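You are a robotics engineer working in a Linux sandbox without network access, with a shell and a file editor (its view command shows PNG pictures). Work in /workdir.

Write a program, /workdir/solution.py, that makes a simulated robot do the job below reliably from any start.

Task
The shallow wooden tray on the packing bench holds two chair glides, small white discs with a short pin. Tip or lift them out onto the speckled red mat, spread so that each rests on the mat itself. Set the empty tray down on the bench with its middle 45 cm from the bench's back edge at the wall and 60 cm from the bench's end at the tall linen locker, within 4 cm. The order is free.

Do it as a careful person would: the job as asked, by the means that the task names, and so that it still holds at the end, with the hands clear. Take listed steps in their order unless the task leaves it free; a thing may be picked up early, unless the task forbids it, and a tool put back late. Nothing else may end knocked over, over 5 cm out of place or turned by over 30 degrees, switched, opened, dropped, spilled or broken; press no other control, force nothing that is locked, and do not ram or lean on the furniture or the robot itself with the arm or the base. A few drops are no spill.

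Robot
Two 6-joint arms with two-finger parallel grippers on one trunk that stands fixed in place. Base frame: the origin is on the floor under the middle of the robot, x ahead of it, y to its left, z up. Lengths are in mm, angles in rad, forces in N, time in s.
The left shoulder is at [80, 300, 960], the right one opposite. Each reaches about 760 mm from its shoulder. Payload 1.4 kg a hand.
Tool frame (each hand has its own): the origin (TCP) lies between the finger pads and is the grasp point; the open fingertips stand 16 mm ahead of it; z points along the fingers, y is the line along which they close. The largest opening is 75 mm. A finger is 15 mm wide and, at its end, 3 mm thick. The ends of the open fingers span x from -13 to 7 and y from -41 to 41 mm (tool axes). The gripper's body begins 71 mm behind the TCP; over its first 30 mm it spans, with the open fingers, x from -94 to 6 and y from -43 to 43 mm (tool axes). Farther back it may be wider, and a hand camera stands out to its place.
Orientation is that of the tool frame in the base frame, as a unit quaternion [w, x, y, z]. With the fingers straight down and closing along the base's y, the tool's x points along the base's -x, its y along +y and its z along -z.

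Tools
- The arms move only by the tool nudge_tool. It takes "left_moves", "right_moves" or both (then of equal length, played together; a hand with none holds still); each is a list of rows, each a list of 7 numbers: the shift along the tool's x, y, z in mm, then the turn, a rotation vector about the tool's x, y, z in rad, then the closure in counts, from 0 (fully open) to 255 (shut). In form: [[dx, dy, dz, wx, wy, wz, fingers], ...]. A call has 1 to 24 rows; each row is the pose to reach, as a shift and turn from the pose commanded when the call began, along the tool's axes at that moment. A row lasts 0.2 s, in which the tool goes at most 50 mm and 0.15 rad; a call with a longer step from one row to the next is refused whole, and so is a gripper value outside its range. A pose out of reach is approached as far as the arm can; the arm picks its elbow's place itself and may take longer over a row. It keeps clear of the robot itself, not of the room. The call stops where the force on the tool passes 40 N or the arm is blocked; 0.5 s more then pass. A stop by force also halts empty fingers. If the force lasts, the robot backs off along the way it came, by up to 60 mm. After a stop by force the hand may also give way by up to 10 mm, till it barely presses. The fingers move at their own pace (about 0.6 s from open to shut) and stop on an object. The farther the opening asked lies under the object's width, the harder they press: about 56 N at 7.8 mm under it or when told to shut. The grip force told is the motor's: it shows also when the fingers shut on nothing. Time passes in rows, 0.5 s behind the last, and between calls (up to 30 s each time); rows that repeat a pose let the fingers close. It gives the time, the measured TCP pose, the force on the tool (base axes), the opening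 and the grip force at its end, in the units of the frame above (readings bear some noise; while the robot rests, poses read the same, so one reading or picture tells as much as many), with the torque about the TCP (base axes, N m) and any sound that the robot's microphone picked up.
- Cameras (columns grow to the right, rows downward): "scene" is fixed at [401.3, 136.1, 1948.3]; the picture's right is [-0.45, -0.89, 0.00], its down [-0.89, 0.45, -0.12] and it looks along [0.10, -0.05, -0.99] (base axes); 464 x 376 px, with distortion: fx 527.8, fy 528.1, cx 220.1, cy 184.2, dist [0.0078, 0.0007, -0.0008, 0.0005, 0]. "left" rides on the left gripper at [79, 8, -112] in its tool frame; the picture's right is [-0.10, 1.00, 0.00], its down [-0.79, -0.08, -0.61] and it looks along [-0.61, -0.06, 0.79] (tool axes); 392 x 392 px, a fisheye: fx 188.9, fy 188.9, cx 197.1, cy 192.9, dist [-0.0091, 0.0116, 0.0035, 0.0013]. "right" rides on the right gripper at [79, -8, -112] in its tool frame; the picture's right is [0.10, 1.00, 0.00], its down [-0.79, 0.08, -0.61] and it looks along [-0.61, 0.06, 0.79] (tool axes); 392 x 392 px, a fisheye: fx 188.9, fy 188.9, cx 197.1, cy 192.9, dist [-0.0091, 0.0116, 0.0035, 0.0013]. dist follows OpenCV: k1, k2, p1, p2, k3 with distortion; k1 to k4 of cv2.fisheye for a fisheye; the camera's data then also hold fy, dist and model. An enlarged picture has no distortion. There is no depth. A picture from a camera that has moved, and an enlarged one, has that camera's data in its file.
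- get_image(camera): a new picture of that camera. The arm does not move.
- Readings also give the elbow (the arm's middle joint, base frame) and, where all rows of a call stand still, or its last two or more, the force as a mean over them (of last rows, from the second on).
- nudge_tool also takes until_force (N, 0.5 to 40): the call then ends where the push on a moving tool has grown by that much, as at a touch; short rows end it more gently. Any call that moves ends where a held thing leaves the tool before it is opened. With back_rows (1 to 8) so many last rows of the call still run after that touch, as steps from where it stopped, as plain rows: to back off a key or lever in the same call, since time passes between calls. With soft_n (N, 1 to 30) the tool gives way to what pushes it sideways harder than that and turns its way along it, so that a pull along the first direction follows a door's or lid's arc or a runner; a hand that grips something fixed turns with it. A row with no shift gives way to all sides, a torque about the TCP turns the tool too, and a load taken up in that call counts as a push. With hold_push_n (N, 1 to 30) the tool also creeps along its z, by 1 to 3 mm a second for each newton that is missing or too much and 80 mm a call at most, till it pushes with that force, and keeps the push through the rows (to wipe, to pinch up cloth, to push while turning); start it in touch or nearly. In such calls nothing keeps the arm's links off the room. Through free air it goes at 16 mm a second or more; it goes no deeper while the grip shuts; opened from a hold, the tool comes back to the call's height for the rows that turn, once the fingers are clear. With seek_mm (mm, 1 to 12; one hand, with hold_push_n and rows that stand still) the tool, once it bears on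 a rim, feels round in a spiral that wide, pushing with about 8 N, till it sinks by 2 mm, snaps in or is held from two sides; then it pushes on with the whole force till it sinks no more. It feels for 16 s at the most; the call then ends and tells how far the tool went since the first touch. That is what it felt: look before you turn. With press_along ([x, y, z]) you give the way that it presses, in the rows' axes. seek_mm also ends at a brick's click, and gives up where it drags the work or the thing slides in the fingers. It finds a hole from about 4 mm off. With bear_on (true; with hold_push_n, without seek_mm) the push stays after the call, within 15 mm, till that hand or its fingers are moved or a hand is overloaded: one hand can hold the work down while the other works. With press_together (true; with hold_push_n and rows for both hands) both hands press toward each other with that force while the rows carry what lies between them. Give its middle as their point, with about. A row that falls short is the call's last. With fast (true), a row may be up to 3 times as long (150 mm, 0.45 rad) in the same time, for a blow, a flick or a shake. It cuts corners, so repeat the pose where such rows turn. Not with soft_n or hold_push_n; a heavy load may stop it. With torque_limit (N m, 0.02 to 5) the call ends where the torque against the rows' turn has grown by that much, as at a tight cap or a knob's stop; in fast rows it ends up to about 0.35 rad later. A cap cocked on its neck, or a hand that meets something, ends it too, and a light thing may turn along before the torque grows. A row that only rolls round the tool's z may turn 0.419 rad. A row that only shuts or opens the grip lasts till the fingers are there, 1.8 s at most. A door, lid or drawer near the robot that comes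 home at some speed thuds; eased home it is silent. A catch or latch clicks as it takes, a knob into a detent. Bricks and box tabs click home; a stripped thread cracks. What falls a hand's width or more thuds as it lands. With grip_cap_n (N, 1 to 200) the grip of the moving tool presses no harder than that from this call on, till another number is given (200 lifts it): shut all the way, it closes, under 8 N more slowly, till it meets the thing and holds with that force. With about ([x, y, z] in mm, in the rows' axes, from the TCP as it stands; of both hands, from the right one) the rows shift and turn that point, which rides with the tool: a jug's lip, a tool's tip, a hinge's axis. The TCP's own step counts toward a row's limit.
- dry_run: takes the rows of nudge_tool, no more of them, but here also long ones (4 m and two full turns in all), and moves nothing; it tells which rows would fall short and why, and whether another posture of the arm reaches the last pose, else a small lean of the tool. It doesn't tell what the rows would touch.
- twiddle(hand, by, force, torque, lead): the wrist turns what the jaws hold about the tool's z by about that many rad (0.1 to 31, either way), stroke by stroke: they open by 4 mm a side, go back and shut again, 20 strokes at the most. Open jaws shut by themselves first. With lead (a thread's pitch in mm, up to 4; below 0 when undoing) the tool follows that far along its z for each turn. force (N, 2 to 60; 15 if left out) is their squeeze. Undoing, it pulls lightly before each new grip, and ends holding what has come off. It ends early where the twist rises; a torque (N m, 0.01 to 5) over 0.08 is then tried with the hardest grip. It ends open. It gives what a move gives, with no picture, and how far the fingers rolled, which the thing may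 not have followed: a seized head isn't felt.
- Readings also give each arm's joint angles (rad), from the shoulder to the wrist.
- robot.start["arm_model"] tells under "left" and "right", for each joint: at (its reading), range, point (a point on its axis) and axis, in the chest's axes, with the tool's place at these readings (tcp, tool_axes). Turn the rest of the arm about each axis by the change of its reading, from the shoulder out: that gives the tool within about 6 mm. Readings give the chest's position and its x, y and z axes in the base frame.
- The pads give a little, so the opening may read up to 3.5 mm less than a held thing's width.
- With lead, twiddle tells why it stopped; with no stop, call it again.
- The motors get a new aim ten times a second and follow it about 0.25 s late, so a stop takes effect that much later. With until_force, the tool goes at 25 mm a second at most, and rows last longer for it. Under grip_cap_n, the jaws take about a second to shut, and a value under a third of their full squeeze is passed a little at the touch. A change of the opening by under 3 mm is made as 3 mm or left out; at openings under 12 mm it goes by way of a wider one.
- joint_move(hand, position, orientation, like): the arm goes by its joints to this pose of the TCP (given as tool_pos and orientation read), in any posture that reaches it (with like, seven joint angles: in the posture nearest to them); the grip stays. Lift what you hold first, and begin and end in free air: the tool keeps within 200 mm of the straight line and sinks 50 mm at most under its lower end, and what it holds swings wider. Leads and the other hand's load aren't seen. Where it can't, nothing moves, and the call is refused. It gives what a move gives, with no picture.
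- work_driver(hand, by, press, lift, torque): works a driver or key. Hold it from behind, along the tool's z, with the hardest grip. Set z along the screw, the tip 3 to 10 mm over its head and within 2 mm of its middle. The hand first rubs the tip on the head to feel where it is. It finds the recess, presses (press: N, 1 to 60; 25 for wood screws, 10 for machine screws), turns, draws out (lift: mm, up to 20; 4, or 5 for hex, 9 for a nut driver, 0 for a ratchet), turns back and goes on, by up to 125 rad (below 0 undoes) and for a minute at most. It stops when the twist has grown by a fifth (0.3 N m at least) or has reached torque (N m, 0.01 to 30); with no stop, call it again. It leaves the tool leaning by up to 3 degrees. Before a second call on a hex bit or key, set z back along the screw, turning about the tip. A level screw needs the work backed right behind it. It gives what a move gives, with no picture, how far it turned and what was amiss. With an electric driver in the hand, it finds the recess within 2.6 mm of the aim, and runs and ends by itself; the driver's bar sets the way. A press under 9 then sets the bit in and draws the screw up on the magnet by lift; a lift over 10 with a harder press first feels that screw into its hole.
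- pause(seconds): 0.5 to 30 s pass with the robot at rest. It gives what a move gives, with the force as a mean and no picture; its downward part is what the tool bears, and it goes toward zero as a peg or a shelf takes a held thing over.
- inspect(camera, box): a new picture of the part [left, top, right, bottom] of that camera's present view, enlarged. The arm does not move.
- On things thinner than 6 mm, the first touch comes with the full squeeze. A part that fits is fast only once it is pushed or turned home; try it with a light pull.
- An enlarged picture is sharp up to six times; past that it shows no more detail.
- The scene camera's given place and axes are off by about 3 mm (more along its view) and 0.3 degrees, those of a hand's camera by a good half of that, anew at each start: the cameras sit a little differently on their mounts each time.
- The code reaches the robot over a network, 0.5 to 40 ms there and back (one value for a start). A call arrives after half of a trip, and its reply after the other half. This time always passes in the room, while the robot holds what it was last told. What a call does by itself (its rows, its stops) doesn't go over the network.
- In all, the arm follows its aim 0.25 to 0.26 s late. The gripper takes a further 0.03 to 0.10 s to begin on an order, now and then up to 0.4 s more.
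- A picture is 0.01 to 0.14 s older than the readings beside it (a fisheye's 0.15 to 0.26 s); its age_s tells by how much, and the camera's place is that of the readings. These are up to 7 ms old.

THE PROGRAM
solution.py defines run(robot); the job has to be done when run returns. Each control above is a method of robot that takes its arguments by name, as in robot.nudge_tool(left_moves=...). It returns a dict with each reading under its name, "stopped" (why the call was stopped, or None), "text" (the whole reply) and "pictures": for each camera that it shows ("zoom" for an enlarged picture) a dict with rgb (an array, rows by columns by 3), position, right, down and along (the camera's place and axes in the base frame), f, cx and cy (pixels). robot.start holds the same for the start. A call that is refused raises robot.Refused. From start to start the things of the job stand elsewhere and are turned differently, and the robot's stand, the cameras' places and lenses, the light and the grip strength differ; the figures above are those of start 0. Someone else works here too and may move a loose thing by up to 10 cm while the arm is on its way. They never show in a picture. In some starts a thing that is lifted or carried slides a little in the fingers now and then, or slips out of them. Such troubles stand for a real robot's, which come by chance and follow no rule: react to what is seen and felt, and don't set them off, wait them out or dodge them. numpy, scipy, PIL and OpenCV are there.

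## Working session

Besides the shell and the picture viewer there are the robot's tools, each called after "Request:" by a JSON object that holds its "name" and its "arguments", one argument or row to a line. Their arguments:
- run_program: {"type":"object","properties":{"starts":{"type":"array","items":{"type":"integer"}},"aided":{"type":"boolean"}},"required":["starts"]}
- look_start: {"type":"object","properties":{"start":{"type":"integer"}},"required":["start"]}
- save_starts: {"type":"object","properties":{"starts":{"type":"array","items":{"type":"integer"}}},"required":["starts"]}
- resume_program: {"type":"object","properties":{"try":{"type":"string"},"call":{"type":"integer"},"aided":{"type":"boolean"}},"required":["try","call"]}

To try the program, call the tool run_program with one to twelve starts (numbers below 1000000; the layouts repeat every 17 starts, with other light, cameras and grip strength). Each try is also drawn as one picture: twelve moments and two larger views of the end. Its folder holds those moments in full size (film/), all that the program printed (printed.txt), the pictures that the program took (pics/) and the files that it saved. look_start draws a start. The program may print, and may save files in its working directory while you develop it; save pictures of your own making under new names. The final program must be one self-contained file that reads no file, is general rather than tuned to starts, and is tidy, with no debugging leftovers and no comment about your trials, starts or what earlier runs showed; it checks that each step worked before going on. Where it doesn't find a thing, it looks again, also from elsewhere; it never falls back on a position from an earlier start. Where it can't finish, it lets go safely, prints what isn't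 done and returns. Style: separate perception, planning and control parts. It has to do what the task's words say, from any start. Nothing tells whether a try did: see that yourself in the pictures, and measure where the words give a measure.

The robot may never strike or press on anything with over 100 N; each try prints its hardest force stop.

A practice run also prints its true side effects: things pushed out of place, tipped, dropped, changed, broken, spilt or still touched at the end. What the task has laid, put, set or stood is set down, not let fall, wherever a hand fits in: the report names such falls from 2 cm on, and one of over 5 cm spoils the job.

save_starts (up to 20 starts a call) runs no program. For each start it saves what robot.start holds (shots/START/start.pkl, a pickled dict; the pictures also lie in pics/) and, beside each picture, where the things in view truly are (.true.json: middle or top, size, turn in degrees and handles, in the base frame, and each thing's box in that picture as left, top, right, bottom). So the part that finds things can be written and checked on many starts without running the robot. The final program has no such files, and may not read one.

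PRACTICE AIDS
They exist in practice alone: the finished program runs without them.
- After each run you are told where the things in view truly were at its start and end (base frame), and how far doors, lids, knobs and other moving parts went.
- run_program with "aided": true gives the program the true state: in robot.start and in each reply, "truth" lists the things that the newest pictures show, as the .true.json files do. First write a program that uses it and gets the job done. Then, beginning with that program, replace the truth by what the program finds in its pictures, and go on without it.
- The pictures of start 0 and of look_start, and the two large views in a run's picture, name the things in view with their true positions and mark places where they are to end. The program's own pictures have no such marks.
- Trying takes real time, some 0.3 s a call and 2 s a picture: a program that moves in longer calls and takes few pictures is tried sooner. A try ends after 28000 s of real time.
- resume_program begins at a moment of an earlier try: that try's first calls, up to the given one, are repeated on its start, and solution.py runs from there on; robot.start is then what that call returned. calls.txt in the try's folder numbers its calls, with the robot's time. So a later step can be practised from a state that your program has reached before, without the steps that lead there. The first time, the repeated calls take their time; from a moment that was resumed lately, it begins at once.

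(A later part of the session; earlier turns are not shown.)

```bash
cd /workdir; cat src/f_control.py src/g_job.py
```

```text
# ---------------------------------------------------------------------------------------------
# Control
# ---------------------------------------------------------------------------------------------

WIDEST_OPENING = 75.0
GRIP_FORCE = 25.0
MOST_ROWS = 24
USUAL_LEAD = np.array([0.003, 0.015, 0.006, 0.006, 0.006, 0.006])
BLOCKED_JOINT = 0.025                          # friction alone holds no joint back that far
SAFE_HEIGHT = 110.0                            # over the bench; above it the arm moves by joints


def between(start, end, share):
    return make_pose(start[:3, :3] @ turn(share * turn_between(start, end)),
                     start[:3, 3] + share * (end[:3, 3] - start[:3, 3]))


class Arm:
    """Moves one hand by the true pose of its pads.

    Friction makes each joint stop short of its command. So the command leads in the sense in
    which the joint travels, by an amount that is learnt from the moves so far.
    """

    def __init__(self, robot, hand, state):
        self.robot, self.hand, self.state = robot, hand, state
        self.kinematics = Kinematics(robot.start, hand, state)
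        self.side = np.sign(self.kinematics.points[0][1])
        self.leads = np.array([-USUAL_LEAD, USUAL_LEAD])
        self.rising = np.zeros(6, bool)
        self.opening = WIDEST_OPENING
        self.parked = False
        self._read(robot.start)
        self.command = self.reading

    def _read(self, reply):
        self.reading = tool_pose(reply, self.hand)
        self.joints = np.array(reply[self.hand + "_joint angles"])[self.kinematics.moving]
        self.width = reply[self.hand + "_width"]

    @property
    def pads(self):
        return self.kinematics.pads_at(self.reading)

    @property
    def lead(self):
        return np.where(self.rising, self.leads[1], self.leads[0])

    def _send(self, commands, **options):
        closure = round(255 * (1 - self.opening / WIDEST_OPENING))
        for first in range(0, len(commands), MOST_ROWS):
            batch = commands[first:first + MOST_ROWS]
            rows = [[*transform(np.linalg.inv(self.command), pose[:3, 3]).tolist(),
                     *turn_between(self.command, pose).tolist(), closure] for pose in batch]
            reply = self.robot.nudge_tool(**{self.hand + "_moves": rows}, **options)
            self._read(reply)
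            self.command = self.reading if reply["stopped"] else batch[-1]
            if reply["stopped"]:
                raise Trouble(f"the {self.hand} arm was stopped: {reply['stopped']}")

    def move(self, pads, step=20.0, learn=True):
        """Bring the pads to a pose along a straight line, slowing down toward its end."""
        start, kinematics = self.pads, self.kinematics
        length = max(np.linalg.norm((pads - start)[:3, 3]),
                     280 * np.linalg.norm(turn_between(start, pads)))
        shares = np.sin(np.linspace(0, np.pi / 2, 2 + int(1.6 * length / step))[1:])
        path = [kinematics.solve(self.reading, self.joints)]
        path[0] = self.joints if path[0] is None else path[0]
        for share in shares:
            path.append(kinematics.solve(kinematics.tool_for(between(start, pads, share)), path[-1]))
            if path[-1] is None:
                raise Trouble(f"the {self.hand} arm does not reach that far")
        mark, commands, driven = path[0], [], np.zeros(6, bool)
        for joints in path[1:]:
            travels = np.abs(joints - mark) > 0.002
            self.rising = np.where(travels, joints > mark, self.rising)
            mark, driven = np.where(travels, joints, mark), driven | travels
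            if not commands:
                commands.append(kinematics.forward(path[0] + self.lead)[0])
            commands.append(kinematics.forward(joints + self.lead)[0])
        self.parked = False
        self._send(commands + commands[-1:])
        shortfall = path[-1] - self.joints
        if learn and np.abs(shortfall).max() < BLOCKED_JOINT:
            self.leads[self.rising.astype(int), np.arange(6)] += (
                0.6 * np.clip(shortfall, -0.01, 0.01) * driven)

    def settle(self, pads, tolerance, step=10.0):
        """Move to a pose, and again while the pads are farther from it than tolerance. Gives how
        far they end from it."""
        for _ in range(3):
            self.move(pads, step)
            miss = np.linalg.norm((self.pads - pads)[:3, 3])
            if miss < tolerance:
                break
        return miss

    def touch_down(self, pads, first=3.0):
        """Lower the pads to a pose, and on till the hand rests on something.

        The arm is soft, so it bears on it with only a few newtons; it also creeps outward then,
        which the commands make up for. Gives how far above the pose it has come to rest.
        """
        down = -UP - 0.5 * direction(self.kinematics.bearing(pads[:3, 3]))
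        for beyond in np.arange(first, 17.0, 3.0):
            self.move(shifted(pads, beyond * down), step=7.0, learn=False)
            above = (self.pads - pads)[2, 3]
            if above + beyond > max(1.5, min(beyond, 4.0)):
                break
        return above

    def set_opening(self, opening):
        self.opening = opening
        self._send([self.command], grip_cap_n=GRIP_FORCE)
        self._send([self.command])

    def rise(self):
        """Draw the hand up and back to where nothing on the bench is near."""
        for height, back in ((45.0, 5.0), (SAFE_HEIGHT, 50.0)):
            pads = self.pads
            lift = self.state["height"][0] + height - pads[2, 3]
            if lift > 10.0:
                inward = -direction(self.kinematics.bearing(pads[:3, 3]))
                self.move(shifted(pads, lift * UP + back * inward))

    def swing_to(self, tool):
        """Go by the joints, through free air, to a pose of the tool as read."""
        self.rise()
        x, y, z, w = Rotation.from_matrix(tool[:3, :3]).as_quat().tolist()
        before = self.joints
        reply = self.robot.joint_move(hand=self.hand, position=tool[:3, 3].tolist(),
                                      orientation=[w, x, y, z])
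        self._read(self.robot.pause(seconds=0.5))
        self.command, self.rising = self.reading if reply["stopped"] else tool, self.joints > before
        self.parked = False
        if reply["stopped"]:
            raise Trouble(f"the {self.hand} arm was stopped: {reply['stopped']}")

    def park(self):
        if not self.parked:
            self.swing_to(hand_pose((290.0, 330.0 * self.side, 1040.0), 0.0, 0.2))
            self.parked = True


# ---------------------------------------------------------------------------------------------
# The job
# ---------------------------------------------------------------------------------------------

# Poses from which a hand overlooks the bench: hand, position, heading, pitch.
VIEWPOINTS = (("left", (470.0, 120.0, 1130.0), -0.25, 0.6),
              ("right", (470.0, -150.0, 1130.0), 0.3, 0.6),
              ("left", (500.0, 230.0, 1110.0), -0.15, 0.55),
              ("right", (450.0, -60.0, 1110.0), 0.4, 0.6))
MOST_STEPS = 16
GOAL_TOLERANCE = 25.0
NARROW_OPENING, WIDE_OPENING = 15.0, 36.0
GRIP_DEPTHS = (0.0, -3.5, 3.5)                 # of the pads past a glide's middle, miss by miss


class Job:
    def __init__(self, robot):
        self.robot = robot
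        self.eyes = Eyes(robot)
        self.arms = {hand: Arm(robot, hand, self.eyes.state) for hand in HANDS}
        self.kinematics = [arm.kinematics for arm in self.arms.values()]
        self.usual_errors = {}
        self.troubles = self.misses = 0
        self.undone = ["the bench has not been measured"]

    def use(self, hand):
        """The arm of that name, with the other one out of its way."""
        for arm in self.arms.values():
            if arm.hand != hand:
                arm.park()
        return self.arms[hand]

    def overlook(self, viewpoint):
        hand, *pose = viewpoint
        self.use(hand).swing_to(hand_pose(*pose))
        return hand

    def survey(self):
        """Measure the bench and both hands' pose errors."""
        eyes = self.eyes
        for arm in self.arms.values():
            arm.park()
        scene = eyes.picture("scene")
        views = [scene] if eyes.anchor(scene) else []
        for viewpoints in (VIEWPOINTS[1::-1], VIEWPOINTS[:1:-1]):
            for viewpoint in viewpoints:
                view = eyes.picture(self.overlook(viewpoint))
                if views or eyes.anchor(view):
                    eyes.calibrate(view)
                    views.append(view)
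            if views and eyes.measure_bench(views):
                self.usual_errors = {hand: eyes.state[hand] for hand in HANDS}
                return
        raise Trouble("the mat or the bench's edges are not to be seen")

    def observe(self):
        """Look, from elsewhere if need be, till the tray and both glides are seen."""
        best = None
        for viewpoint in VIEWPOINTS:
            hand = self.overlook(viewpoint)
            self.eyes.state[hand] = self.usual_errors[hand]
            layout = self.eyes.look(hand, for_tray=True)
            if layout.tray is None or not layout.shows_mat:
                continue
            sure = [glide for glide in layout.glides if layout.in_tray(glide) or layout.on_mat(glide)]
            for glide in layout.glides:
                if (len(sure) < GLIDE_COUNT and not any(glide is other for other in sure)
                        and self.eyes.identify(layout.view, glide).seen > WHOLE_OUTLINE):
                    sure.append(glide)
            layout.glides = sure[:GLIDE_COUNT]
            if best is None or len(layout.glides) > len(best.glides):
                best = layout
            if len(best.glides) == GLIDE_COUNT:
                break
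        if best is None:
            raise Trouble("the tray or the mat is not to be seen")
        self.eyes.tray = best.tray
        return best

    def pick_glide(self, arm, move):
        """Grip an upright glide by its pin, any other by its disc. Gives the height of the pads
        over its foot, and the opening that frees it."""
        arm.opening = NARROW_OPENING
        above = move.source + 100.0 * UP - 30.0 * direction(move.heading)
        arm.move(hand_pose(above, move.heading, move.pitch), step=28.0)
        layout = self.eyes.look(arm.hand)
        near = [foot for foot in layout.glides if np.linalg.norm(foot - move.source) < 20.0]
        foot = min(near, key=lambda foot: np.linalg.norm(foot - move.source), default=move.source)
        glide = self.eyes.identify(layout.view, foot)
        if glide.seen < LEAST_OUTLINE:
            raise Trouble("the glide is no longer where it was")
        self.eyes.level(layout.view, glide, move.source[2])
        hang = PIN_MIDDLE if glide.upright else PADS_OVER_TIPS + 1.0
        opening = arm.opening = NARROW_OPENING if glide.upright else WIDE_OPENING
        for _ in range(3):
            arm.move(hand_pose(glide.foot + 30.0 * UP, move.heading, move.pitch), step=14.0)
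            glide = self.eyes.track(arm.hand, glide)
            if glide.seen < LEAST_OUTLINE:
                raise Trouble("the glide is no longer under the fingers")
            miss = arm.pads[:3, 3] - glide.foot - 30.0 * UP
            if np.linalg.norm(miss[:2]) < 4.0 and abs(miss[2]) < 6.0:
                break
        depth = GRIP_DEPTHS[self.misses % len(GRIP_DEPTHS)] * direction(move.heading)
        grip = hand_pose(glide.foot + hang * UP + depth, move.heading, move.pitch)
        arm.move(grip, step=7.0, learn=False)
        leeway = 5.5 if glide.upright else MAT_HEIGHT + 2.0
        if (arm.pads - grip)[2, 3] > 3.0 and arm.touch_down(grip, first=1.0) > leeway:
            raise Trouble("a finger came down on something")
        arm.set_opening(0.0)
        if arm.width < 3.0:
            self.misses += 1
            raise Trouble("the fingers missed the glide")
        self.misses = 0
        return hang, opening

    def move_glide(self, move, layout, others):
        arm = self.use(move.hand)
        hang, opening = self.pick_glide(arm, move)
        carry = (layout.height + TRAY_FLOOR + GLIDE_LIFT + hang) * UP
        arm.settle(shifted(arm.pads, carry - arm.pads[2, 3] * UP), 5.0)
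        spot = move.target
        for _ in range(4):
            arm.move(arm.kinematics.facing(spot * (1, 1, 0) + carry, move.pitch))
            if arm.width < 3.0:
                raise Trouble("the glide slipped out")
            if not move.to_mat:
                break
            layout = self.eyes.look(arm.hand)
            spots, quality = mat_spots(layout, others + layout.glides_beside(arm.pads[:3, 3]))
            quality -= 0.5 * np.linalg.norm(spots - spot, axis=1)
            index = best_spot(arm.kinematics, move.pitch, spots, quality, spare=3.0)
            if index is None:
                raise Trouble("no free spot on the mat is in reach")
            spot = spots[index]
            if np.linalg.norm((spot - arm.pads[:3, 3])[:2]) < 15.0:
                break
        arm.touch_down(arm.kinematics.facing(spot + hang * UP, move.pitch))
        arm.set_opening(opening)
        arm.rise()

    def move_tray(self, move, layout):
        arm = self.use(move.hand)
        arm.opening = WIDE_OPENING
        tray = flat_pose(layout.tray, layout.height)
        grip = tray @ move.grip
        inward = -direction(arm.kinematics.bearing(grip[:3, 3]))
        arm.move(shifted(grip, 80.0 * UP + 25.0 * inward), step=25.0)
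        arm.move(shifted(grip, 35.0 * UP), step=20.0)
        if self.eyes.tray_shift(arm.hand) > 25.0:
            raise Trouble("the tray is no longer where it was")
        if arm.touch_down(grip) > 10.5:
            raise Trouble("a finger came down on the tray's rim")
        arm.set_opening(0.0)
        if arm.width < 0.5:
            raise Trouble("the fingers missed the tray's wall")
        hold = np.linalg.inv(tray) @ arm.pads
        for stop in move.stops:
            before = arm.pads
            miss = arm.settle(flat_pose(stop, layout.height + TRAY_LIFT) @ hold, 5.0, step=14.0)
            if arm.width < 0.5:
                raise Trouble("the tray slipped out")
            if miss > 10.0:
                arm.move(shifted(arm.pads, 30.0 * unit((before - arm.pads)[:3, 3] * (1, 1, 0))))
                raise Trouble("something is in the tray's way")
        arm.touch_down(flat_pose(move.stops[-1], layout.height) @ hold)
        arm.set_opening(NARROW_OPENING)
        arm.rise()

    def step(self):
        """Look at the bench and do the next thing. Tells whether nothing was left to do."""
        self.let_go()
        if not self.usual_errors:
            self.survey()
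        layout = self.observe()
        placed = []
        for glide in layout.glides:
            if layout.on_mat(glide, 0.8 * DISC_RADIUS) and all(
                    np.linalg.norm(glide - other) > 2 * DISC_RADIUS for other in placed):
                placed.append(glide)
        loose = [glide for glide in layout.glides if not any(glide is other for other in placed)]
        goal = tray_goal(self.eyes.state)
        tray_placed = np.linalg.norm((layout.tray - goal)[:2]) < GOAL_TOLERANCE
        self.undone = ([f"{GLIDE_COUNT - len(placed)} of the glides not on the mat"]
                       * (len(placed) < GLIDE_COUNT) + ["the tray is not in its place"] * (not tray_placed))
        if loose:
            loose.sort(key=lambda glide: np.linalg.norm((glide - layout.mat)[:2]))
            glide = loose[self.troubles // 2 % len(loose)]
            move = plan_glide(layout, self.eyes.room(layout), glide, placed, self.kinematics)
            self.move_glide(move, layout, placed)
        elif not tray_placed:
            self.move_tray(plan_tray(layout, self.eyes.room(layout), goal, self.kinematics), layout)
        return tray_placed and not loose

    def let_go(self):
        """Set down whatever a hand still holds, right where it is."""
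        for arm in self.arms.values():
            if arm.opening == 0.0:
                if arm.width > 0.5:
                    arm.touch_down(shifted(arm.pads, (self.eyes.height + 15.0 - arm.pads[2, 3]) * UP))
                arm.set_opening(WIDE_OPENING)

    def attempt(self, action):
        """Run an action. Gives its result, or None if it did not work."""
        try:
            return action()
        except (Trouble, self.robot.Refused) as trouble:
            self.troubles += 1
            print("Trouble:", trouble)
            return None

    def run(self):
        for _ in range(MOST_STEPS):
            if self.attempt(self.step):
                break
        self.attempt(self.let_go)
        for arm in self.arms.values():
            self.attempt(arm.park)
        print("Not done: " + "; ".join(self.undone) if self.undone else "Done.")


def run(robot):
    Job(robot).run()
```

```bash
cd /workdir; cat src/d_things.py
```

```text
# ---------------------------------------------------------------------------------------------
# Perception: tray, glides and free room
# ---------------------------------------------------------------------------------------------

def circle(count):
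    angles = np.arange(count) * 2 * np.pi / count
    return np.column_stack([np.cos(angles), np.sin(angles)])


def rings(*profile):
    """Points on level circles, each given as (radius, height)."""
    return np.vstack([np.column_stack([radius * circle(48), np.full(48, height)])
                      for radius, height in profile])


# Edges of the tray: height, distance from its outline, whether the outer (1) or the inner (-1)
# side is the lighter one, and on which walls a camera sees them.
TRAY_EDGES = ((TRAY_HEIGHT, 0.0, -1, "near"), (TRAY_HEIGHT, TRAY_WALL, 1, "all"),
              (TRAY_FLOOR, TRAY_WALL + TRAY_TAPER, -1, "far"))
WHOLE_OUTLINE, LEAST_OUTLINE = 42.0, 11.0      # seen lengths of a glide's outline
GLIDE_PARTS = (
    rings((DISC_RADIUS - GLIDE_FILLET, 0), (DISC_RADIUS, GLIDE_FILLET),
          (DISC_RADIUS, DISC_HEIGHT - GLIDE_FILLET), (DISC_RADIUS - GLIDE_FILLET, DISC_HEIGHT)),
    rings((PIN_RADIUS, DISC_HEIGHT), (PIN_RADIUS, GLIDE_HEIGHT - GLIDE_FILLET),
          (PIN_RADIUS - GLIDE_FILLET, GLIDE_HEIGHT)))


def find_tray(view, height, around, reach):
    """The tray's place, or None. It is wood on wood, so only its shading shows: its walls are
    darker than its rim and its floor."""
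    centre = np.array([around[0], around[1], height])
    wood = ndimage.binary_erosion(view.wood)

    def score_at(grid, step):
        shade = cv2.GaussianBlur(np.log(view.light + 10), (0, 0), 0.4 * step * view.scale(centre))
        axes = unit(np.array([grid[1, 0] - grid[0, 0], grid[0, 1] - grid[0, 0]]))
        sides = np.zeros((2, 2) + grid.shape[:2])
        for level, margin, lighter, seen_on in TRAY_EDGES:
            pixels = view.project(grid + (height + level) * UP)
            values, usable = pick(shade, pixels), pick(wood, pixels) > 0.9
            for axis in (0, 1):
                window = np.ones(2)
                window[1 - axis] = 0.8 * TRAY_SIZE[1 - axis] / step
                slope = box_mean(np.gradient(values, step, axis=axis) * usable, window)
                distance = TRAY_SIZE[axis] / 2 - margin
                for side, sign in enumerate((-1, 1)):
                    near = sign * (view.eye - grid) @ axes[axis] > distance
                    shown = {"near": near, "far": ~near, "all": True}[seen_on]
                    strength = np.clip(sign * lighter * slope, 0.0, 0.06)
                    sides[axis, side] += shown * np.roll(
                        strength, -sign * round(distance / step), axis)
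        return (sides + 0.001).prod(axis=(0, 1)) ** 0.25

    score, place = coarse_to_fine(score_at, centre, reach, 2.5)
    return place if score > 0.026 else None


def find_glides(view, height):
    """Middles of the glide-sized pale spots that lie on wood or on the mat, clearest first."""
    ground = view.wood | view.red
    depth = cv2.distanceTransform((view.lit & ~ground).astype(np.uint8), cv2.DIST_L2, 5)
    depth = cv2.GaussianBlur(depth, (0, 0), 1.0)
    peaks = np.argwhere((depth == ndimage.maximum_filter(depth, 5)) & (depth > 1.2))
    spots = []
    for row, column in peaks:
        pixel = np.array([column, row], float)
        point = view.point_at(pixel, height + GLIDE_MIDDLE)
        if point is None or not all(low < value < high
                                    for value, (low, high) in zip(point, WORK_AREA)):
            continue
        radius = DISC_RADIUS * view.scale(point)
        around = (pixel + 1.7 * radius * circle(24))[None]
        framed = pick(ground, around).mean()
        within = (pixel + 0.7 * depth[row, column] * circle(24))[None]
        pale = pick(view.light, within).max() > 0.9 * np.median(pick(view.light, around))
        if 0.35 < depth[row, column] / radius < 1.2 and framed > 0.65 and pale:
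            spots.append((framed + depth[row, column] / radius, point, pixel, radius))
    glides = []
    for spot in sorted(spots, key=lambda spot: -spot[0]):
        if all(np.linalg.norm(spot[2] - other[2]) > 1.4 * other[3] for other in glides):
            glides.append(spot)
    return [spot[1] for spot in glides]


@dataclass
class Glide:
    foot: np.ndarray       # the point under the disc's middle on what the glide rests on
    tilt: np.ndarray       # level rotation vector that leads from upright to how it lies
    seen: float = 0.0      # length of its outline that a view has confirmed

    @property
    def upright(self):
        return np.linalg.norm(self.tilt) < 0.5

    def parts(self):
        """Points on the disc and on the pin."""
        rotation = turn([*self.tilt, 0.0])
        parts = [(part - DISC_HEIGHT / 2 * UP) @ rotation.T for part in GLIDE_PARTS]
        lowest = min(part[:, 2].min() for part in parts)
        return [part + self.foot - lowest * UP for part in parts]


def pale_outlines(view, point):
    """Pixels, about 0.5 mm apart, on the outlines of the colourless spots near a point."""
    pixel, scale = view.project(point), view.scale(point)
    colour = np.maximum(view.warmth, view.redness)
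    rows, columns = np.indices(colour.shape)
    near = np.hypot(columns - pixel[0], rows - pixel[1]) < 2.6 * DISC_RADIUS * scale
    if not near.any():
        return np.zeros((0, 2))
    bright = view.light > 0.45 * np.median(view.light[near])
    ground = min(np.percentile(colour[near], 70), 1.15 * view.wood_warmth)
    pale = near & bright & (colour < 0.68 * ground)
    brush = cv2.getStructuringElement(cv2.MORPH_ELLIPSE, (round(2 * scale) | 1,) * 2)
    spots = cv2.morphologyEx(pale.astype(np.uint8), cv2.MORPH_OPEN, brush)
    outlines = [np.zeros((0, 2))]
    for contour in cv2.findContours(spots, cv2.RETR_EXTERNAL, cv2.CHAIN_APPROX_NONE)[0]:
        pixels = contour[:, 0].astype(float)
        normals = unit((np.roll(pixels, -4, axis=0) - np.roll(pixels, 4, axis=0))[:, ::-1] * (-1, 1))
        chosen = np.arange(0, len(pixels), 0.45 * scale).astype(int)
        pixels, found = trace_edges(colour, bright, pixels[chosen], normals[chosen], 3.0)
        outlines.append(pixels[found])
    return np.vstack(outlines)


def fit_glide(view, pixels, guess, spread):
    """Fit a glide's outline to those of the pixels that agree with it.

    The tray's wall may hide much of a glide, so the guess counts too, by its spread in mm.
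    """
    middle = guess.foot + DISC_HEIGHT * UP
    normals, scale = circle(48).T, view.scale(middle)

    def gaps(glide, pixels):
        reach = [(view.project(part) @ normals).max(axis=0) for part in glide.parts()]
        return np.min([(pixels @ normals - limit).max(axis=-1) for limit in reach], axis=0) / scale

    steps = np.arange(-10.0, 10.1, 0.8) * scale
    shifts = np.stack(np.meshgrid(steps, steps), axis=-1).reshape(-1, 2)
    votes = np.exp(-(gaps(guess, pixels - shifts[:, None]) / 0.7) ** 2).sum(axis=1)
    ray = view.ray(view.project(middle) + shifts[votes.argmax()])
    shift = view.eye + ray * np.linalg.norm(middle - view.eye) - middle

    prior = np.append(guess.foot, guess.tilt)
    spread = np.append(spread, [0.03 if guess.upright else 0.3] * 2)

    def residuals(values):
        errors = gaps(Glide(values[:3], values[3:]), pixels)
        return np.append(softened(errors, 0.35) / 0.7, (values - prior) / spread)

    values = least_squares(residuals, np.append(guess.foot + shift, guess.tilt), x_scale=spread,
                           max_nfev=20).x
    glide = Glide(values[:3], values[3:])
    glide.seen = 0.5 * (np.abs(gaps(glide, pixels)) < 0.4).sum()
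    return glide


def identify_glide(view, foot):
    """The glide, upright, leaning or tipped over, that a close view shows near foot."""
    pixels, spread = pale_outlines(view, foot + DISC_HEIGHT * UP), (8.0, 8.0, 3.0)
    upright = fit_glide(view, pixels, Glide(foot, np.zeros(2)), spread)
    if upright.seen > WHOLE_OUTLINE:
        return upright
    tilts = np.vstack([LEANING * circle(6), TIPPED_OVER * circle(10)])
    tilted = max((fit_glide(view, pixels, Glide(foot, tilt), spread) for tilt in tilts),
                 key=lambda glide: glide.seen)
    return tilted if tilted.seen > max(WHOLE_OUTLINE, 1.3 * upright.seen) else upright


class Layout:
    """What one view shows of the tray, the mat and the glides."""

    def __init__(self, view, state, tray, shows_mat):
        self.view, self.tray, self.mat, self.shows_mat = view, tray, state["mat"], shows_mat
        self.height, self.front = state["height"][0], state["front"]
        self.glides = []
        for point in find_glides(view, self.height):
            foot = self.support(point)
            middle = view.point_at(view.project(point), foot + DISC_HEIGHT)
            self.glides.append(np.append(middle[:2], foot))

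    def in_tray(self, point):
        return self.tray is not None and inset(self.tray, TRAY_SIZE, point) > 0

    def on_mat(self, point, margin=0.0):
        return inset(self.mat, MAT_SIZE, point) > margin

    def support(self, point):
        """The height of what lies under a point."""
        if self.in_tray(point):
            return self.height + TRAY_FLOOR
        return self.height + MAT_HEIGHT * self.on_mat(point)

    def glides_beside(self, pads):
        """The glides on the mat, without the one that is seen in the pads."""
        return [glide for glide in self.glides if self.on_mat(glide)
                and unit(glide - self.view.eye) @ unit(pads - self.view.eye) < np.cos(0.13)]

    def behind_front(self, points):
        return points @ direction(self.front[1]) - self.front[0]


class Room:
    """How far points on the bench are from all that no view shows as wood."""

    STEP = 2.0

    def __init__(self, layout, views):
        area = np.array(WORK_AREA)
        grid = plane_grid(area.mean(axis=1), 0.0, np.ptp(area, axis=1) / 2, self.STEP,
                          layout.height)
        wood = np.any([view.sample(view.wood, grid) > 0.5 for view in views], axis=0)
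        taken = ndimage.binary_opening(~wood & (layout.behind_front(grid) > 5.0), iterations=2)
        self.corner = grid[0, 0, :2]
        self.distances = self.STEP * ndimage.distance_transform_edt(~taken)

    def around(self, points):
        index = np.moveaxis(points[..., :2] - self.corner, -1, 0) / self.STEP
        return ndimage.map_coordinates(self.distances, index, order=1)


# ---------------------------------------------------------------------------------------------
# Perception: the cameras
# ---------------------------------------------------------------------------------------------

HAND_SPREAD = [0.05] * 3 + [8.0] * 3
HAND_DRIFT = [0.02] * 3 + [5.0] * 3
MAT_SPREAD = [10.0, 10.0, 0.1]


def tool_pose(reply, hand):
    w, x, y, z = reply[hand + "_orientation"]
    return make_pose(Rotation.from_quat([x, y, z, w]).as_matrix(), reply[hand + "_tool_pos"])


class Eyes:
    """Takes the pictures and keeps the state up to date."""

    def __init__(self, robot):
        self.robot = robot
        pictures = robot.start["pictures"]
        self.gains = {camera: white_balance(picture) for camera, picture in pictures.items()}
        self.mounts = {hand: np.linalg.inv(tool_pose(robot.start, hand)) @ camera_pose(pictures[hand])
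                       for hand in HANDS}
        self.tray = None
        self.state = {"height": np.array([USUAL_BENCH_HEIGHT])}
        for hand in HANDS:
            self.state.update({hand: np.zeros(6), hand + " fingers": np.zeros(3)})

    @property
    def height(self):
        return self.state["height"][0]

    def _view(self, camera, picture):
        view = View(camera, picture, self.gains[camera], self.mounts.get(camera))
        view.correct(self.state)
        return view

    def picture(self, camera):
        return self._view(camera, self.robot.get_image(camera=camera)["pictures"][camera])

    def enlarge(self, view, point, radius):
        """An enlarged view of what lies within radius of a point."""
        half = radius * view.scale(point)
        size = np.array(view.light.shape[::-1])
        pixel = np.clip(view.project(point), half, size - half)
        box = [round(value) for value in (*(pixel - half), *(pixel + half))]
        return self._view(view.camera, self.robot.inspect(camera=view.camera, box=box)["pictures"]["zoom"])

    def anchor(self, view):
        """Take the bench's front edge and the mat from a view. Tells whether both were seen."""
        front, mat = find_front_edge(view, self.height), find_mat(view, self.height, 0.45)
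        if front is None or mat is None:
            return False
        self.state.update(front=front, mat=mat)
        adjust([view], self.state, {"front": [20.0, 0.05, 1.0], "mat": MAT_SPREAD}, (4, 2))
        return True

    def calibrate(self, view):
        """Find a hand's fingers and its pose error from its first view of the bench."""
        self.state[view.camera + " fingers"] = find_fingers(view)
        self.state[view.camera] = aim_hand(view, self.state)
        adjust([view], self.state, {view.camera: HAND_SPREAD}, (8, 4, 2))
        view.correct(self.state)

    def measure_bench(self, views):
        """Fit the bench's edges to all views together. Tells whether all were seen."""
        edges = find_far_edges([view for view in views if view.camera in HANDS], self.state)
        if edges is None:
            return False
        self.state.update(edges)
        spreads = {"height": [3.0], "front": [10.0, 0.03, 4.0], "back": [30.0], "end": [30.0],
                   "mat": MAT_SPREAD, **{hand: HAND_SPREAD for hand in HANDS}}
        adjust(views, self.state, spreads, (8, 6, 4, 3, 2))
        return True

    def look(self, hand, for_tray=False):
        """A new layout. If the mat is well in view, it and the hand's pose error are found anew."""
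        view = self.picture(hand)
        mat = find_mat(view, self.height, 0.75)
        if mat is not None:
            self.state["mat"] = mat
            adjust([view], self.state, {"mat": MAT_SPREAD, hand: HAND_DRIFT}, (6, 3, 2))
            view.correct(self.state)
        if for_tray:
            self.tray = find_tray(view, self.height, (self.state["front"][0] + 90.0, 150.0), 260.0)
        return Layout(view, self.state, self.tray, mat is not None)

    def room(self, layout):
        return Room(layout, [layout.view, self.picture("scene")])

    def tray_shift(self, hand):
        """How far from its last place a hand close to the tray sees it."""
        seen = find_tray(self.picture(hand), self.height, self.tray, 120.0)
        return np.inf if seen is None else np.linalg.norm((seen - self.tray)[:2])

    def identify(self, view, foot):
        return identify_glide(self.enlarge(view, foot + DISC_HEIGHT * UP, 32.0), foot)

    def level(self, view, glide, height):
        """Shift a hand's pose error so that the glide it has seen rests at its known height."""
        shift = view.tool[:3, :3].T @ ((height - glide.foot[2]) * UP)
        self.state[view.camera] = self.state[view.camera] + np.append(np.zeros(3), shift)
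        glide.foot[2] = height

    def track(self, hand, glide):
        """The glide as the hand's camera now shows it, after a short move."""
        middle = glide.foot + DISC_HEIGHT * UP
        view = self.enlarge(self.picture(hand), middle, 32.0)
        return fit_glide(view, pale_outlines(view, middle), glide, (2.5, 2.5, 2.5))
```

```bash
cd /workdir; cat src/b_view.py src/c_survey.py src/z_debug.py; cat dev/build.sh; ls dev; ls -d run* tr* 2>/dev/null | tail -20
```

```text
# ---------------------------------------------------------------------------------------------
# Perception: pictures
# ---------------------------------------------------------------------------------------------

def camera_pose(picture):
    axes = np.column_stack([picture["right"], picture["down"], picture["along"]])
    return make_pose(axes, picture["position"])


def white_balance(picture):
    """Channel gains that make the room's grey surfaces grey. They are most of what is cooler in
    colour than the wood."""
    colours = picture["rgb"].reshape(-1, 3)[::7].astype(float)
    colours = colours[(colours.mean(axis=1) > 40) & (colours.max(axis=1) < 250)]
    tints = colours / colours.mean(axis=1, keepdims=True)
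    rank = np.argsort(np.argsort(tints[:, 2] - tints[:, 0])) / len(tints)
    cast = np.median(tints[(rank > 0.6) & (rank < 0.8)], axis=0)
    return 1 / np.median(tints[np.ptp(tints / cast, axis=1) < 0.22], axis=0)


class View:
    """A picture with its camera model and colour maps.

    A hand camera's view also holds the tool's pose as read. Its true pose is that one followed
    by the hand's pose error.
    """

    def __init__(self, camera, picture, gains, mount=None):
        self.camera = camera
        self.model = picture.get("model")
        self.distortion = picture.get("dist")
        self.focal = np.array([picture["f"], picture.get("fy", picture["f"])])
        self.centre = np.array([picture["cx"], picture["cy"]])
        self.pose = camera_pose(picture)
        self.mount = mount
        self.tool = None if mount is None else self.pose @ np.linalg.inv(mount)

        colour = cv2.GaussianBlur(picture["rgb"].astype(np.float32), (0, 0), 0.7) * gains
        red, green, blue = np.moveaxis(colour.astype(np.float32), 2, 0)
        total = red + green + blue + 15
        self.light = total / 3
        self.warmth = (red - blue) / total
        self.redness = (red - 2 * green + blue) / total
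        self.lit = self.light > 0.3 * np.percentile(self.light, 75)
        woody = (self.warmth > 0.09) & (self.warmth < 0.33) & (self.redness < 0.05) & self.lit
        self.wood_warmth = np.median(self.warmth[woody]) if woody.any() else 0.2
        self.yellow = (green - blue) / (np.median(self.light[woody]) if woody.any() else 120.0)
        self.wood = woody & (self.warmth > 0.62 * self.wood_warmth)
        self.red = (self.redness > 0.09) & (self.warmth > 0.1)

    @property
    def eye(self):
        return self.pose[:3, 3]

    def correct(self, state):
        """Place a hand camera according to its hand's pose error."""
        if self.mount is not None:
            self.pose = self.tool @ small_pose(state[self.camera]) @ self.mount

    def project(self, points):
        x, y, z = np.moveaxis((np.asarray(points, float) - self.eye) @ self.pose[:3, :3], -1, 0)
        if self.model == "fisheye":
            radius = np.hypot(x, y) + 1e-9
            angle = np.minimum(np.arctan2(radius, z), 1.6)
            bent = angle * np.polyval([*self.distortion[::-1], 1.0], angle ** 2)
            a, b = x * bent / radius, y * bent / radius
        else:
            a, b = x / np.maximum(z, 1e-3), y / np.maximum(z, 1e-3)
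        if self.model == "radial":
            k1, k2, p1, p2, k3 = self.distortion
            square = np.minimum(a * a + b * b, 2.0)
            scale = np.polyval([k3, k2, k1, 1.0], square)
            a, b = (a * scale + 2 * p1 * a * b + p2 * (square + 2 * a * a),
                    b * scale + 2 * p2 * a * b + p1 * (square + 2 * b * b))
        return np.stack([a, b], axis=-1) * self.focal + self.centre

    def ray(self, pixel):
        flat = (np.asarray(pixel, float) - self.centre) / self.focal
        if self.model:
            undistort = cv2.fisheye if self.model == "fisheye" else cv2
            flat = undistort.undistortPoints(flat.reshape(1, 1, 2), np.eye(3),
                                             np.asarray(self.distortion, float)).ravel()
        return unit(self.pose[:3, :3] @ np.append(flat, 1.0))

    def point_at(self, pixel, height):
        """Where a pixel's ray meets a level plane below the camera, or None."""
        ray = self.ray(pixel)
        return self.eye + ray * (height - self.eye[2]) / ray[2] if ray[2] < -0.05 else None

    def scale(self, point):
        """Pixels for each mm at a point, sideways to the line of sight."""
        sideways = unit(np.cross(point - self.eye, UP) + 1e-6)
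        return np.linalg.norm(self.project(point + sideways) - self.project(point))

    def sample(self, image, points):
        """Values of an image at a 2-D array of points in space; 0 outside the picture."""
        return pick(image, self.project(points))


def pick(image, pixels):
    """Values of an image at a 2-D array of pixels; 0 outside of it."""
    pixels = np.clip(pixels, -10, 10000).astype(np.float32)
    return cv2.remap(image.astype(np.float32), pixels[..., 0], pixels[..., 1], cv2.INTER_LINEAR)


def softened(errors, softness):
    """Errors whose squares grow ever more slowly beyond softness, so that outliers count little."""
    return np.sign(errors) * softness * np.sqrt(np.log1p((errors / softness) ** 2))


def trace_edges(feature, usable, pixels, normals, reach):
    """Find where a feature rises most along each normal. Gives those pixels and which count."""
    offsets = np.arange(-reach - 1.5, reach + 1.6, 0.25)
    lines = pixels[:, None] + offsets[:, None] * normals[:, None]
    values = pick(feature, lines)
    clear = pick(usable, lines) > 0.99
    rise = np.where(clear[:, 8:] & clear[:, :-8], values[:, 8:] - values[:, :-8], 0.0)
    rise = ndimage.gaussian_filter1d(rise, 2.0, axis=1)
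    best = rise.argmax(axis=1)
    found = (rise.max(axis=1) > 0.022) & (best > 0) & (best < rise.shape[1] - 1)
    return pixels + offsets[4 + best, None] * normals, found


# ---------------------------------------------------------------------------------------------
# Perception: bench, mat and hand poses
#
# The state is a dict of arrays: "height" of the bench's top, its "front" edge (distance, yaw,
# thickness), its "back" edge and its "end" at the locker in the bench's axes, the "mat"
# (x, y, yaw), each hand's pose error (rotation vector and shift in the tool's axes), and how far
# its "fingers" are from where its camera expects them.
# ---------------------------------------------------------------------------------------------

# An open finger's outline as its hand's camera sees it, in the tool's axes: along its outer edge
# to the tip, and back along its inner face.
FINGER_OUTLINE = np.array([[7.0, 56.3, -38.0], [7.0, 44.9, -10.9], [7.0, 40.1, 16.0],
                           [6.5, 37.5, 16.0], [-5.4, 37.5, 14.7], [-30.8, 37.5, -20.0]])


def bench_pose(state):
    return flat_pose((0.0, 0.0, state["front"][1]), state["height"][0])


def box_mean(image, size):
    return cv2.blur(image, (round(size[1]), round(size[0])), borderType=cv2.BORDER_CONSTANT)


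def best_place(score_at, centre, reach, yaws, step):
    """Search places (x, y, yaw) around centre for the best score that score_at gives a grid."""
    best = (-np.inf, None)
    for yaw in yaws:
        grid = plane_grid(centre, yaw, (reach + 95, reach + 70), step, 0.0)
        score = score_at(grid)
        score[np.linalg.norm(grid[..., :2] - centre[:2], axis=-1) > reach] = -np.inf
        index = np.unravel_index(score.argmax(), score.shape)
        if score[index] > best[0]:
            best = (score[index], np.array([*grid[index][:2], yaw]))
    return best


def coarse_to_fine(score_at, centre, reach, step):
    yaws = np.radians(np.arange(-90, 90, 5))
    _, place = best_place(lambda grid: score_at(grid, step), centre, reach, yaws, step)
    yaws = place[2] + np.radians(np.arange(-4, 4.1, 1))
    return best_place(lambda grid: score_at(grid, 1.0), place, 3 * step, yaws, 1.0)


def find_mat(view, height, least_share):
    """The place of the mat-sized rectangle that holds the most red and least wood, or None."""
    top = (height + MAT_HEIGHT) * UP
    votes = view.red.astype(np.float32) - view.wood
    area = np.array(WORK_AREA)
    grid = plane_grid(area.mean(axis=1), 0.0, np.ptp(area, axis=1) / 2, 5.0, 0.0)
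    density = box_mean(view.sample(view.red, grid + top), (20, 20))
    rough = grid[np.unravel_index(density.argmax(), density.shape)]

    def score_at(grid, step):
        return box_mean(view.sample(votes, grid + top), MAT_SIZE / step)

    score, place = coarse_to_fine(score_at, rough, 70.0, 3.0)
    return place if score > least_share else None


def wood_borders(view, pose, along, across):
    """Along lines across the bench (in the plane of pose), where wood begins and where it ends.

    The lines run in the x direction of pose at the y values given by along.
    """
    x, y = np.meshgrid(across, along)
    points = transform(pose, np.stack([x, y, np.zeros_like(x)], axis=-1))
    wood = ndimage.binary_opening(view.sample(view.wood, points) > 0.5, np.ones((1, 5)))
    labels, count = ndimage.label(wood)
    if count:
        sizes = np.bincount(labels.ravel())[1:]
        wood = np.isin(labels, 1 + np.flatnonzero(sizes > 0.1 * sizes.max()))
    seen = view.sample(view.lit, points) > 0.5
    first, last = wood.argmax(axis=1), len(across) - 1 - wood[:, ::-1].argmax(axis=1)
    lines = np.arange(len(along))
    borders = []
    for index, outside in ((first, first - 4), (last, last + 4)):
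        valid = (wood.any(axis=1) & (outside >= 0) & (outside < len(across))
                 & seen[lines, np.clip(outside, 0, len(across) - 1)])
        borders.append(np.column_stack([across[index], along])[valid])
    return borders


def most_common(values, tolerance):
    """The value that most others lie near, and how many do."""
    if len(values) == 0:
        return 0.0, 0
    near = np.abs(values[:, None] - values) < tolerance
    group = near[near.sum(axis=1).argmax()]
    return np.median(values[group]), group.sum()


def find_front_edge(view, height):
    """The bench's front edge as (distance, yaw, thickness), or None."""
    points, _ = wood_borders(view, make_pose(position=height * UP),
                             np.arange(-500.0, 700.0, 10.0), np.arange(250.0, 900.0, 2.0))
    lines = [(*most_common(points @ direction(yaw)[:2], 5.0), yaw)
             for yaw in np.radians(np.arange(-25, 25.1, 0.5))]
    distance, votes, yaw = max(lines, key=lambda line: line[1])
    if votes < 12:
        return None
    before = max(0.0, distance - view.eye @ direction(yaw))
    lower_edge = before * USUAL_TOP_THICKNESS / (view.eye[2] - height)
    return np.array([distance + lower_edge, yaw, USUAL_TOP_THICKNESS])


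def find_far_edges(views, state):
    """The bench's back edge and its end at the locker, on the right, in the bench's axes."""
    pose, front = bench_pose(state), state["front"][0]
    sideways = pose @ make_pose(turn(np.pi / 2 * UP))
    backs, ends = [], []
    for view in views:
        middle = view.eye[1]
        backs += list(wood_borders(view, pose, np.arange(middle - 450, middle + 300, 8.0),
                                   np.arange(front, front + 900, 3.0))[1][:, 0])
        ends += list(wood_borders(view, sideways, -np.arange(front + 10, front + 450, 8.0),
                                  np.arange(-900.0, 300.0, 3.0))[0][:, 0])
    (back, back_votes), (end, end_votes) = (most_common(np.array(v), 10.0) for v in (backs, ends))
    if min(back_votes, end_votes) < 12:
        return None
    return {"back": np.array([back]), "end": np.array([end])}


def outline(state, eye, behind_front):
    """Points on the outlines of mat and bench as seen from eye: places, inward directions, and
    which belong to the mat. Of a side that faces the eye, the lower edge is the outline."""
    height, (front, _, thickness) = state["height"][0], state["front"]
    mat, outward = rectangle_points(state["mat"], MAT_SIZE - 2 * MAT_BEVEL, height + MAT_BEVEL,
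                                    np.linspace(-0.75, 0.75, 12))
    mat[:, 2] += (MAT_HEIGHT - 2 * MAT_BEVEL) * (((eye - mat) * outward).sum(axis=1) < 0)

    end = state["end"][0] if "end" in state else -300.0
    along = end + np.linspace(15, 950, 50)
    edges = [(front, along, 0.0 if behind_front else -thickness, (1, 0, 0))]
    if "back" in state:
        back = state["back"][0]
        edges.append((back, end + np.linspace(15, 600, 40), 0.0, (-1, 0, 0)))
        edges.append((np.linspace(front + 15, back - 15, 30), end, 0.0, (0, 1, 0)))
    lines = [np.column_stack(np.broadcast_arrays(*edge[:3])) for edge in edges]
    inward = np.vstack([np.tile(edge[3], (len(line), 1)) for edge, line in zip(edges, lines)])
    pose = bench_pose(state)
    points = np.vstack([mat, transform(pose, np.vstack(lines))])
    inward = np.vstack([-outward, inward @ pose[:3, :3].T])
    return points, inward, np.arange(len(points)) < len(mat)


def match_outline(view, state, reach):
    """Match the outline to a view's colour edges. Gives a function for the misfits in pixels."""
    view.correct(state)
    eye = view.eye.copy()
    behind_front = eye @ direction(state["front"][1]) > state["front"][0]
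    points, inward, on_mat = outline(state, eye, behind_front)
    pixels = view.project(points)
    tangents = view.project(points + np.cross(inward, UP)) - pixels
    normals = unit(tangents[:, ::-1] * (1, -1))
    normals *= np.sign(((view.project(points + inward) - pixels) * normals).sum(axis=1))[:, None]
    edges, found = pixels.copy(), np.zeros(len(points), bool)
    for feature, usable, part in ((-view.yellow / 2, np.ones_like(view.lit), on_mat),
                                  (view.yellow / 1.5, view.lit & ~view.red, ~on_mat)):
        edges[part], found[part] = trace_edges(feature, usable, pixels[part], normals[part], reach)

    def misfit(trial):
        view.correct(trial)
        now = view.project(outline(trial, eye, behind_front)[0][found])
        return ((now - edges[found]) * normals[found]).sum(axis=1)

    return misfit


def adjust(views, state, spreads, reaches):
    """Fit the parts of the state named in spreads to the views' edges, in place.

    The spreads tell how far each value may plausibly be off. Gives the number of outline points
    that agree with each view.
    """
    names = list(spreads)
    prior = np.concatenate([state[name] for name in names])
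    spread = np.concatenate([spreads[name] for name in names])
    splits = np.cumsum([len(spreads[name]) for name in names])[:-1]

    def state_at(change):
        return {**state, **dict(zip(names, np.split(prior + change * spread, splits)))}

    change = np.zeros(len(prior))
    for reach in reaches:
        misfits = [match_outline(view, state_at(change), reach) for view in views]
        softness = reach / 4

        def residuals(change):
            trial = state_at(change)
            errors = np.concatenate([misfit(trial) for misfit in misfits])
            return np.concatenate([softened(errors, softness) / max(0.8, softness / 2), change])

        change = least_squares(residuals, change, max_nfev=5).x
    state.update(state_at(change))
    return [int((np.abs(misfit(state)) < 1.0).sum()) for misfit in misfits]


def aim_hand(view, state):
    """The hand's rough angular error: the turn that puts red and wood where they belong."""
    height = state["height"][0]
    shares = np.linspace(-0.8, 0.8, 5)
    edge = np.column_stack([np.full(30, state["front"][0]), np.linspace(-250, 450, 30),
                            np.zeros(30)])
    edge = transform(bench_pose(state), edge)
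    inward = direction(state["front"][1])
    tests = [(view.red, rectangle_points(state["mat"], MAT_SIZE - 20, height + 5, shares)[0], 1),
             (view.red, rectangle_points(state["mat"], MAT_SIZE + 30, height + 5, shares)[0], -1),
             (view.wood, edge + 5 * inward, 1),
             (view.wood, edge - 12 * inward - state["front"][2] * UP, -1)]
    steps = np.radians(np.arange(-9, 9.1, 1.5))
    turns = np.stack(np.meshgrid(steps, steps, steps), axis=-1).reshape(-1, 3)
    undo = Rotation.from_rotvec(-turns @ view.tool[:3, :3].T).as_matrix()
    view.correct({view.camera: np.zeros(6)})
    score = -3 * (turns ** 2).sum(axis=1)
    pivot = view.tool[:3, 3]
    for mask, points, sign in tests:
        seen_as = np.einsum("tij,pj->tpi", undo, points - pivot) + pivot
        blurred = cv2.GaussianBlur(mask.astype(np.float32), (0, 0), 1.5)
        score += sign * view.sample(blurred, seen_as).mean(axis=1)
    return np.concatenate([turns[score.argmax()], np.zeros(3)])



def find_fingers(view):
    """How far the dark, fully open fingers are from where the camera's stated mount puts them."""
    tool = view.pose @ np.linalg.inv(view.mount)
    finger = np.linspace(FINGER_OUTLINE[:-1], FINGER_OUTLINE[1:], 8)
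    fingers = np.concatenate([finger, finger[::-1] * (1, -1, 1)], axis=1)
    shift = np.zeros(3)

    def pixels_at(shift, part=slice(1, -1)):
        return view.project(transform(tool, fingers[part] + shift)).reshape(-1, 2)

    for reach in (8, 4, 2):
        tangents = pixels_at(shift, slice(2, None)) - pixels_at(shift, slice(None, -2))
        normals = unit(tangents[:, ::-1] * (-1, 1))
        edges, found = trace_edges(np.sqrt(view.light) / 8, np.ones_like(view.lit),
                                   pixels_at(shift), normals, reach)

        def residuals(shift):
            errors = ((pixels_at(shift) - edges) * normals).sum(axis=1)[found]
            return np.append(softened(errors, reach / 5) / 0.6, shift / 2.5)

        shift = least_squares(residuals, shift).x
    return shift


# ---- debug layer (never part of the final program) ----
import pickle as _pk, traceback as _tb
np.set_printoptions(precision=1,suppress=True,linewidth=220)
LOG=[]; NOTES=[]
def note(*a): NOTES.append('%d: '%len(LOG)+' '.join(str(x) for x in a))
class _Spy:
    def __init__(s,robot): s._r=robot; s.start=robot.start; s.Refused=robot.Refused; LOG.append(('start',{},robot.start)); s.last=robot.start
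    def __getattr__(s,name):
        def f(**k):
            r=getattr(s._r,name)(**k)
            if 'left_tool_pos' in r: s.last=r
            LOG.append((name,k,dict(r,last={a:b for a,b in s.last.items() if a not in('pictures','truth','arm_model')})))
            if r.get('stopped'): note('STOP',r['text'][:300])
            return r
        return f
def _wrap(cls,name,fn):
    old=getattr(cls,name)
    def new(self,*a,**k):
        r=old(self,*a,**k); fn(self,r,*a,**k); return r
    setattr(cls,name,new)
def _mv(s,r,pads,step=20,learn=True):
    e=(s.pads-pads)[:3,3]; b=s.kinematics.bearing(pads[:3,3]); e=turn(-b*UP)@e
    note('  move',s.hand[0],pads[:3,3],'err(h,s,z)',e,'' if learn else 'T','lead',(s.lead*1000).round().astype(int),'w',s.width,'J3 %.2f'%s.joints[2])
_wrap(Arm,'move',_mv)
_wrap(Arm,'touch_down',lambda s,r,*a,**k:note(' touch above %.1f'%r))
_wrap(Arm,'set_opening',lambda s,r,o:note(' opening',o,'->',s.width,'grip',LOG[-1][2][s.hand+'_grip_force']))
_wrap(Eyes,'look',lambda s,r,c,**k:note(' look',c,r.shows_mat,'mat',r.mat*[1,1,57.3],'tray',None if r.tray is None else r.tray*[1,1,57.3],'gl',*r.glides[:3],'E',s.state.get(c,np.zeros(6))*([57.3]*3+[1]*3)))
_wrap(Eyes,'identify',lambda s,r,v,f:note(' fit',f,'->',r.foot,r.tilt*57.3,r.seen))
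_wrap(Eyes,'track',lambda s,r,h,g:note(' track',g.foot,'->',r.foot,r.tilt*57.3,r.seen))
_wrap(Eyes,'tray_shift',lambda s,r,h:note(' shift %.1f'%r))
_wrap(Job,'survey',lambda s,r:note('survey goal',tray_goal(s.eyes.state),{k:v for k,v in s.eyes.state.items() if k in('front','back','end','left fingers','right fingers')}))
_pg,_pt=plan_glide,plan_tray
def plan_glide(*a):
    m=_pg(*a); note('PLAN',m.hand,round(np.degrees(m.pitch)),m.source,m.target,m.to_mat); return m
def plan_tray(*a):
    m=_pt(*a); note('PLAN tray',m.hand,m.grip[:3,3],round(np.degrees(np.arccos(-m.grip[2,2]))),*m.stops); return m
_print=print
def print(*a): note('PRINT',*a); _print(len(LOG),*a)
_run=run
def run(robot):
    try: _run(_Spy(robot))
    except Exception: _print(_tb.format_exc()[-900:]); note(_tb.format_exc())
    finally:
        _pk.dump(LOG,open('log.pkl','wb')); open('notes.txt','w').write('\n'.join(NOTES)+'\n')
#!/bin/bash
cd /workdir; cat src/[a-y]_*.py > dev/sol.py
if [ "$1" = final ]; then cp dev/sol.py solution.py; fi
if [ "$1" = debug ]; then cat dev/sol.py src/z_debug.py $2 > solution.py; fi
build.sh
calib_study.py
cam.py
data.py
ed.py
head.py
kin.py
montage.py
notes.py
pics.py
result.py
sol.py
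t_anchor.py
t_bias.py
t_cast.py
t_conv.py
t_conv2.py
t_detect.py
t_fit.py
t_hover.py
t_hover2.py
t_lean.py
t_mat.py
t_peek.py
t_resurvey.py
t_room.py
t_scene.py
t_showsurvey.py
t_survey.py
t_things.py
t_tips.py
t_tips2.py
t_tips3.py
t_tips4.py
t_tips5.py
t_tray.py
t_trayeval.py
t_trayglob.py
t_traylog.py
t_trayset.py
t_trayshow.py
tr1.py
tr2.py
x_both.py
x_drop.py
x_peek.py
x_views.py
x_window.py
runs
```

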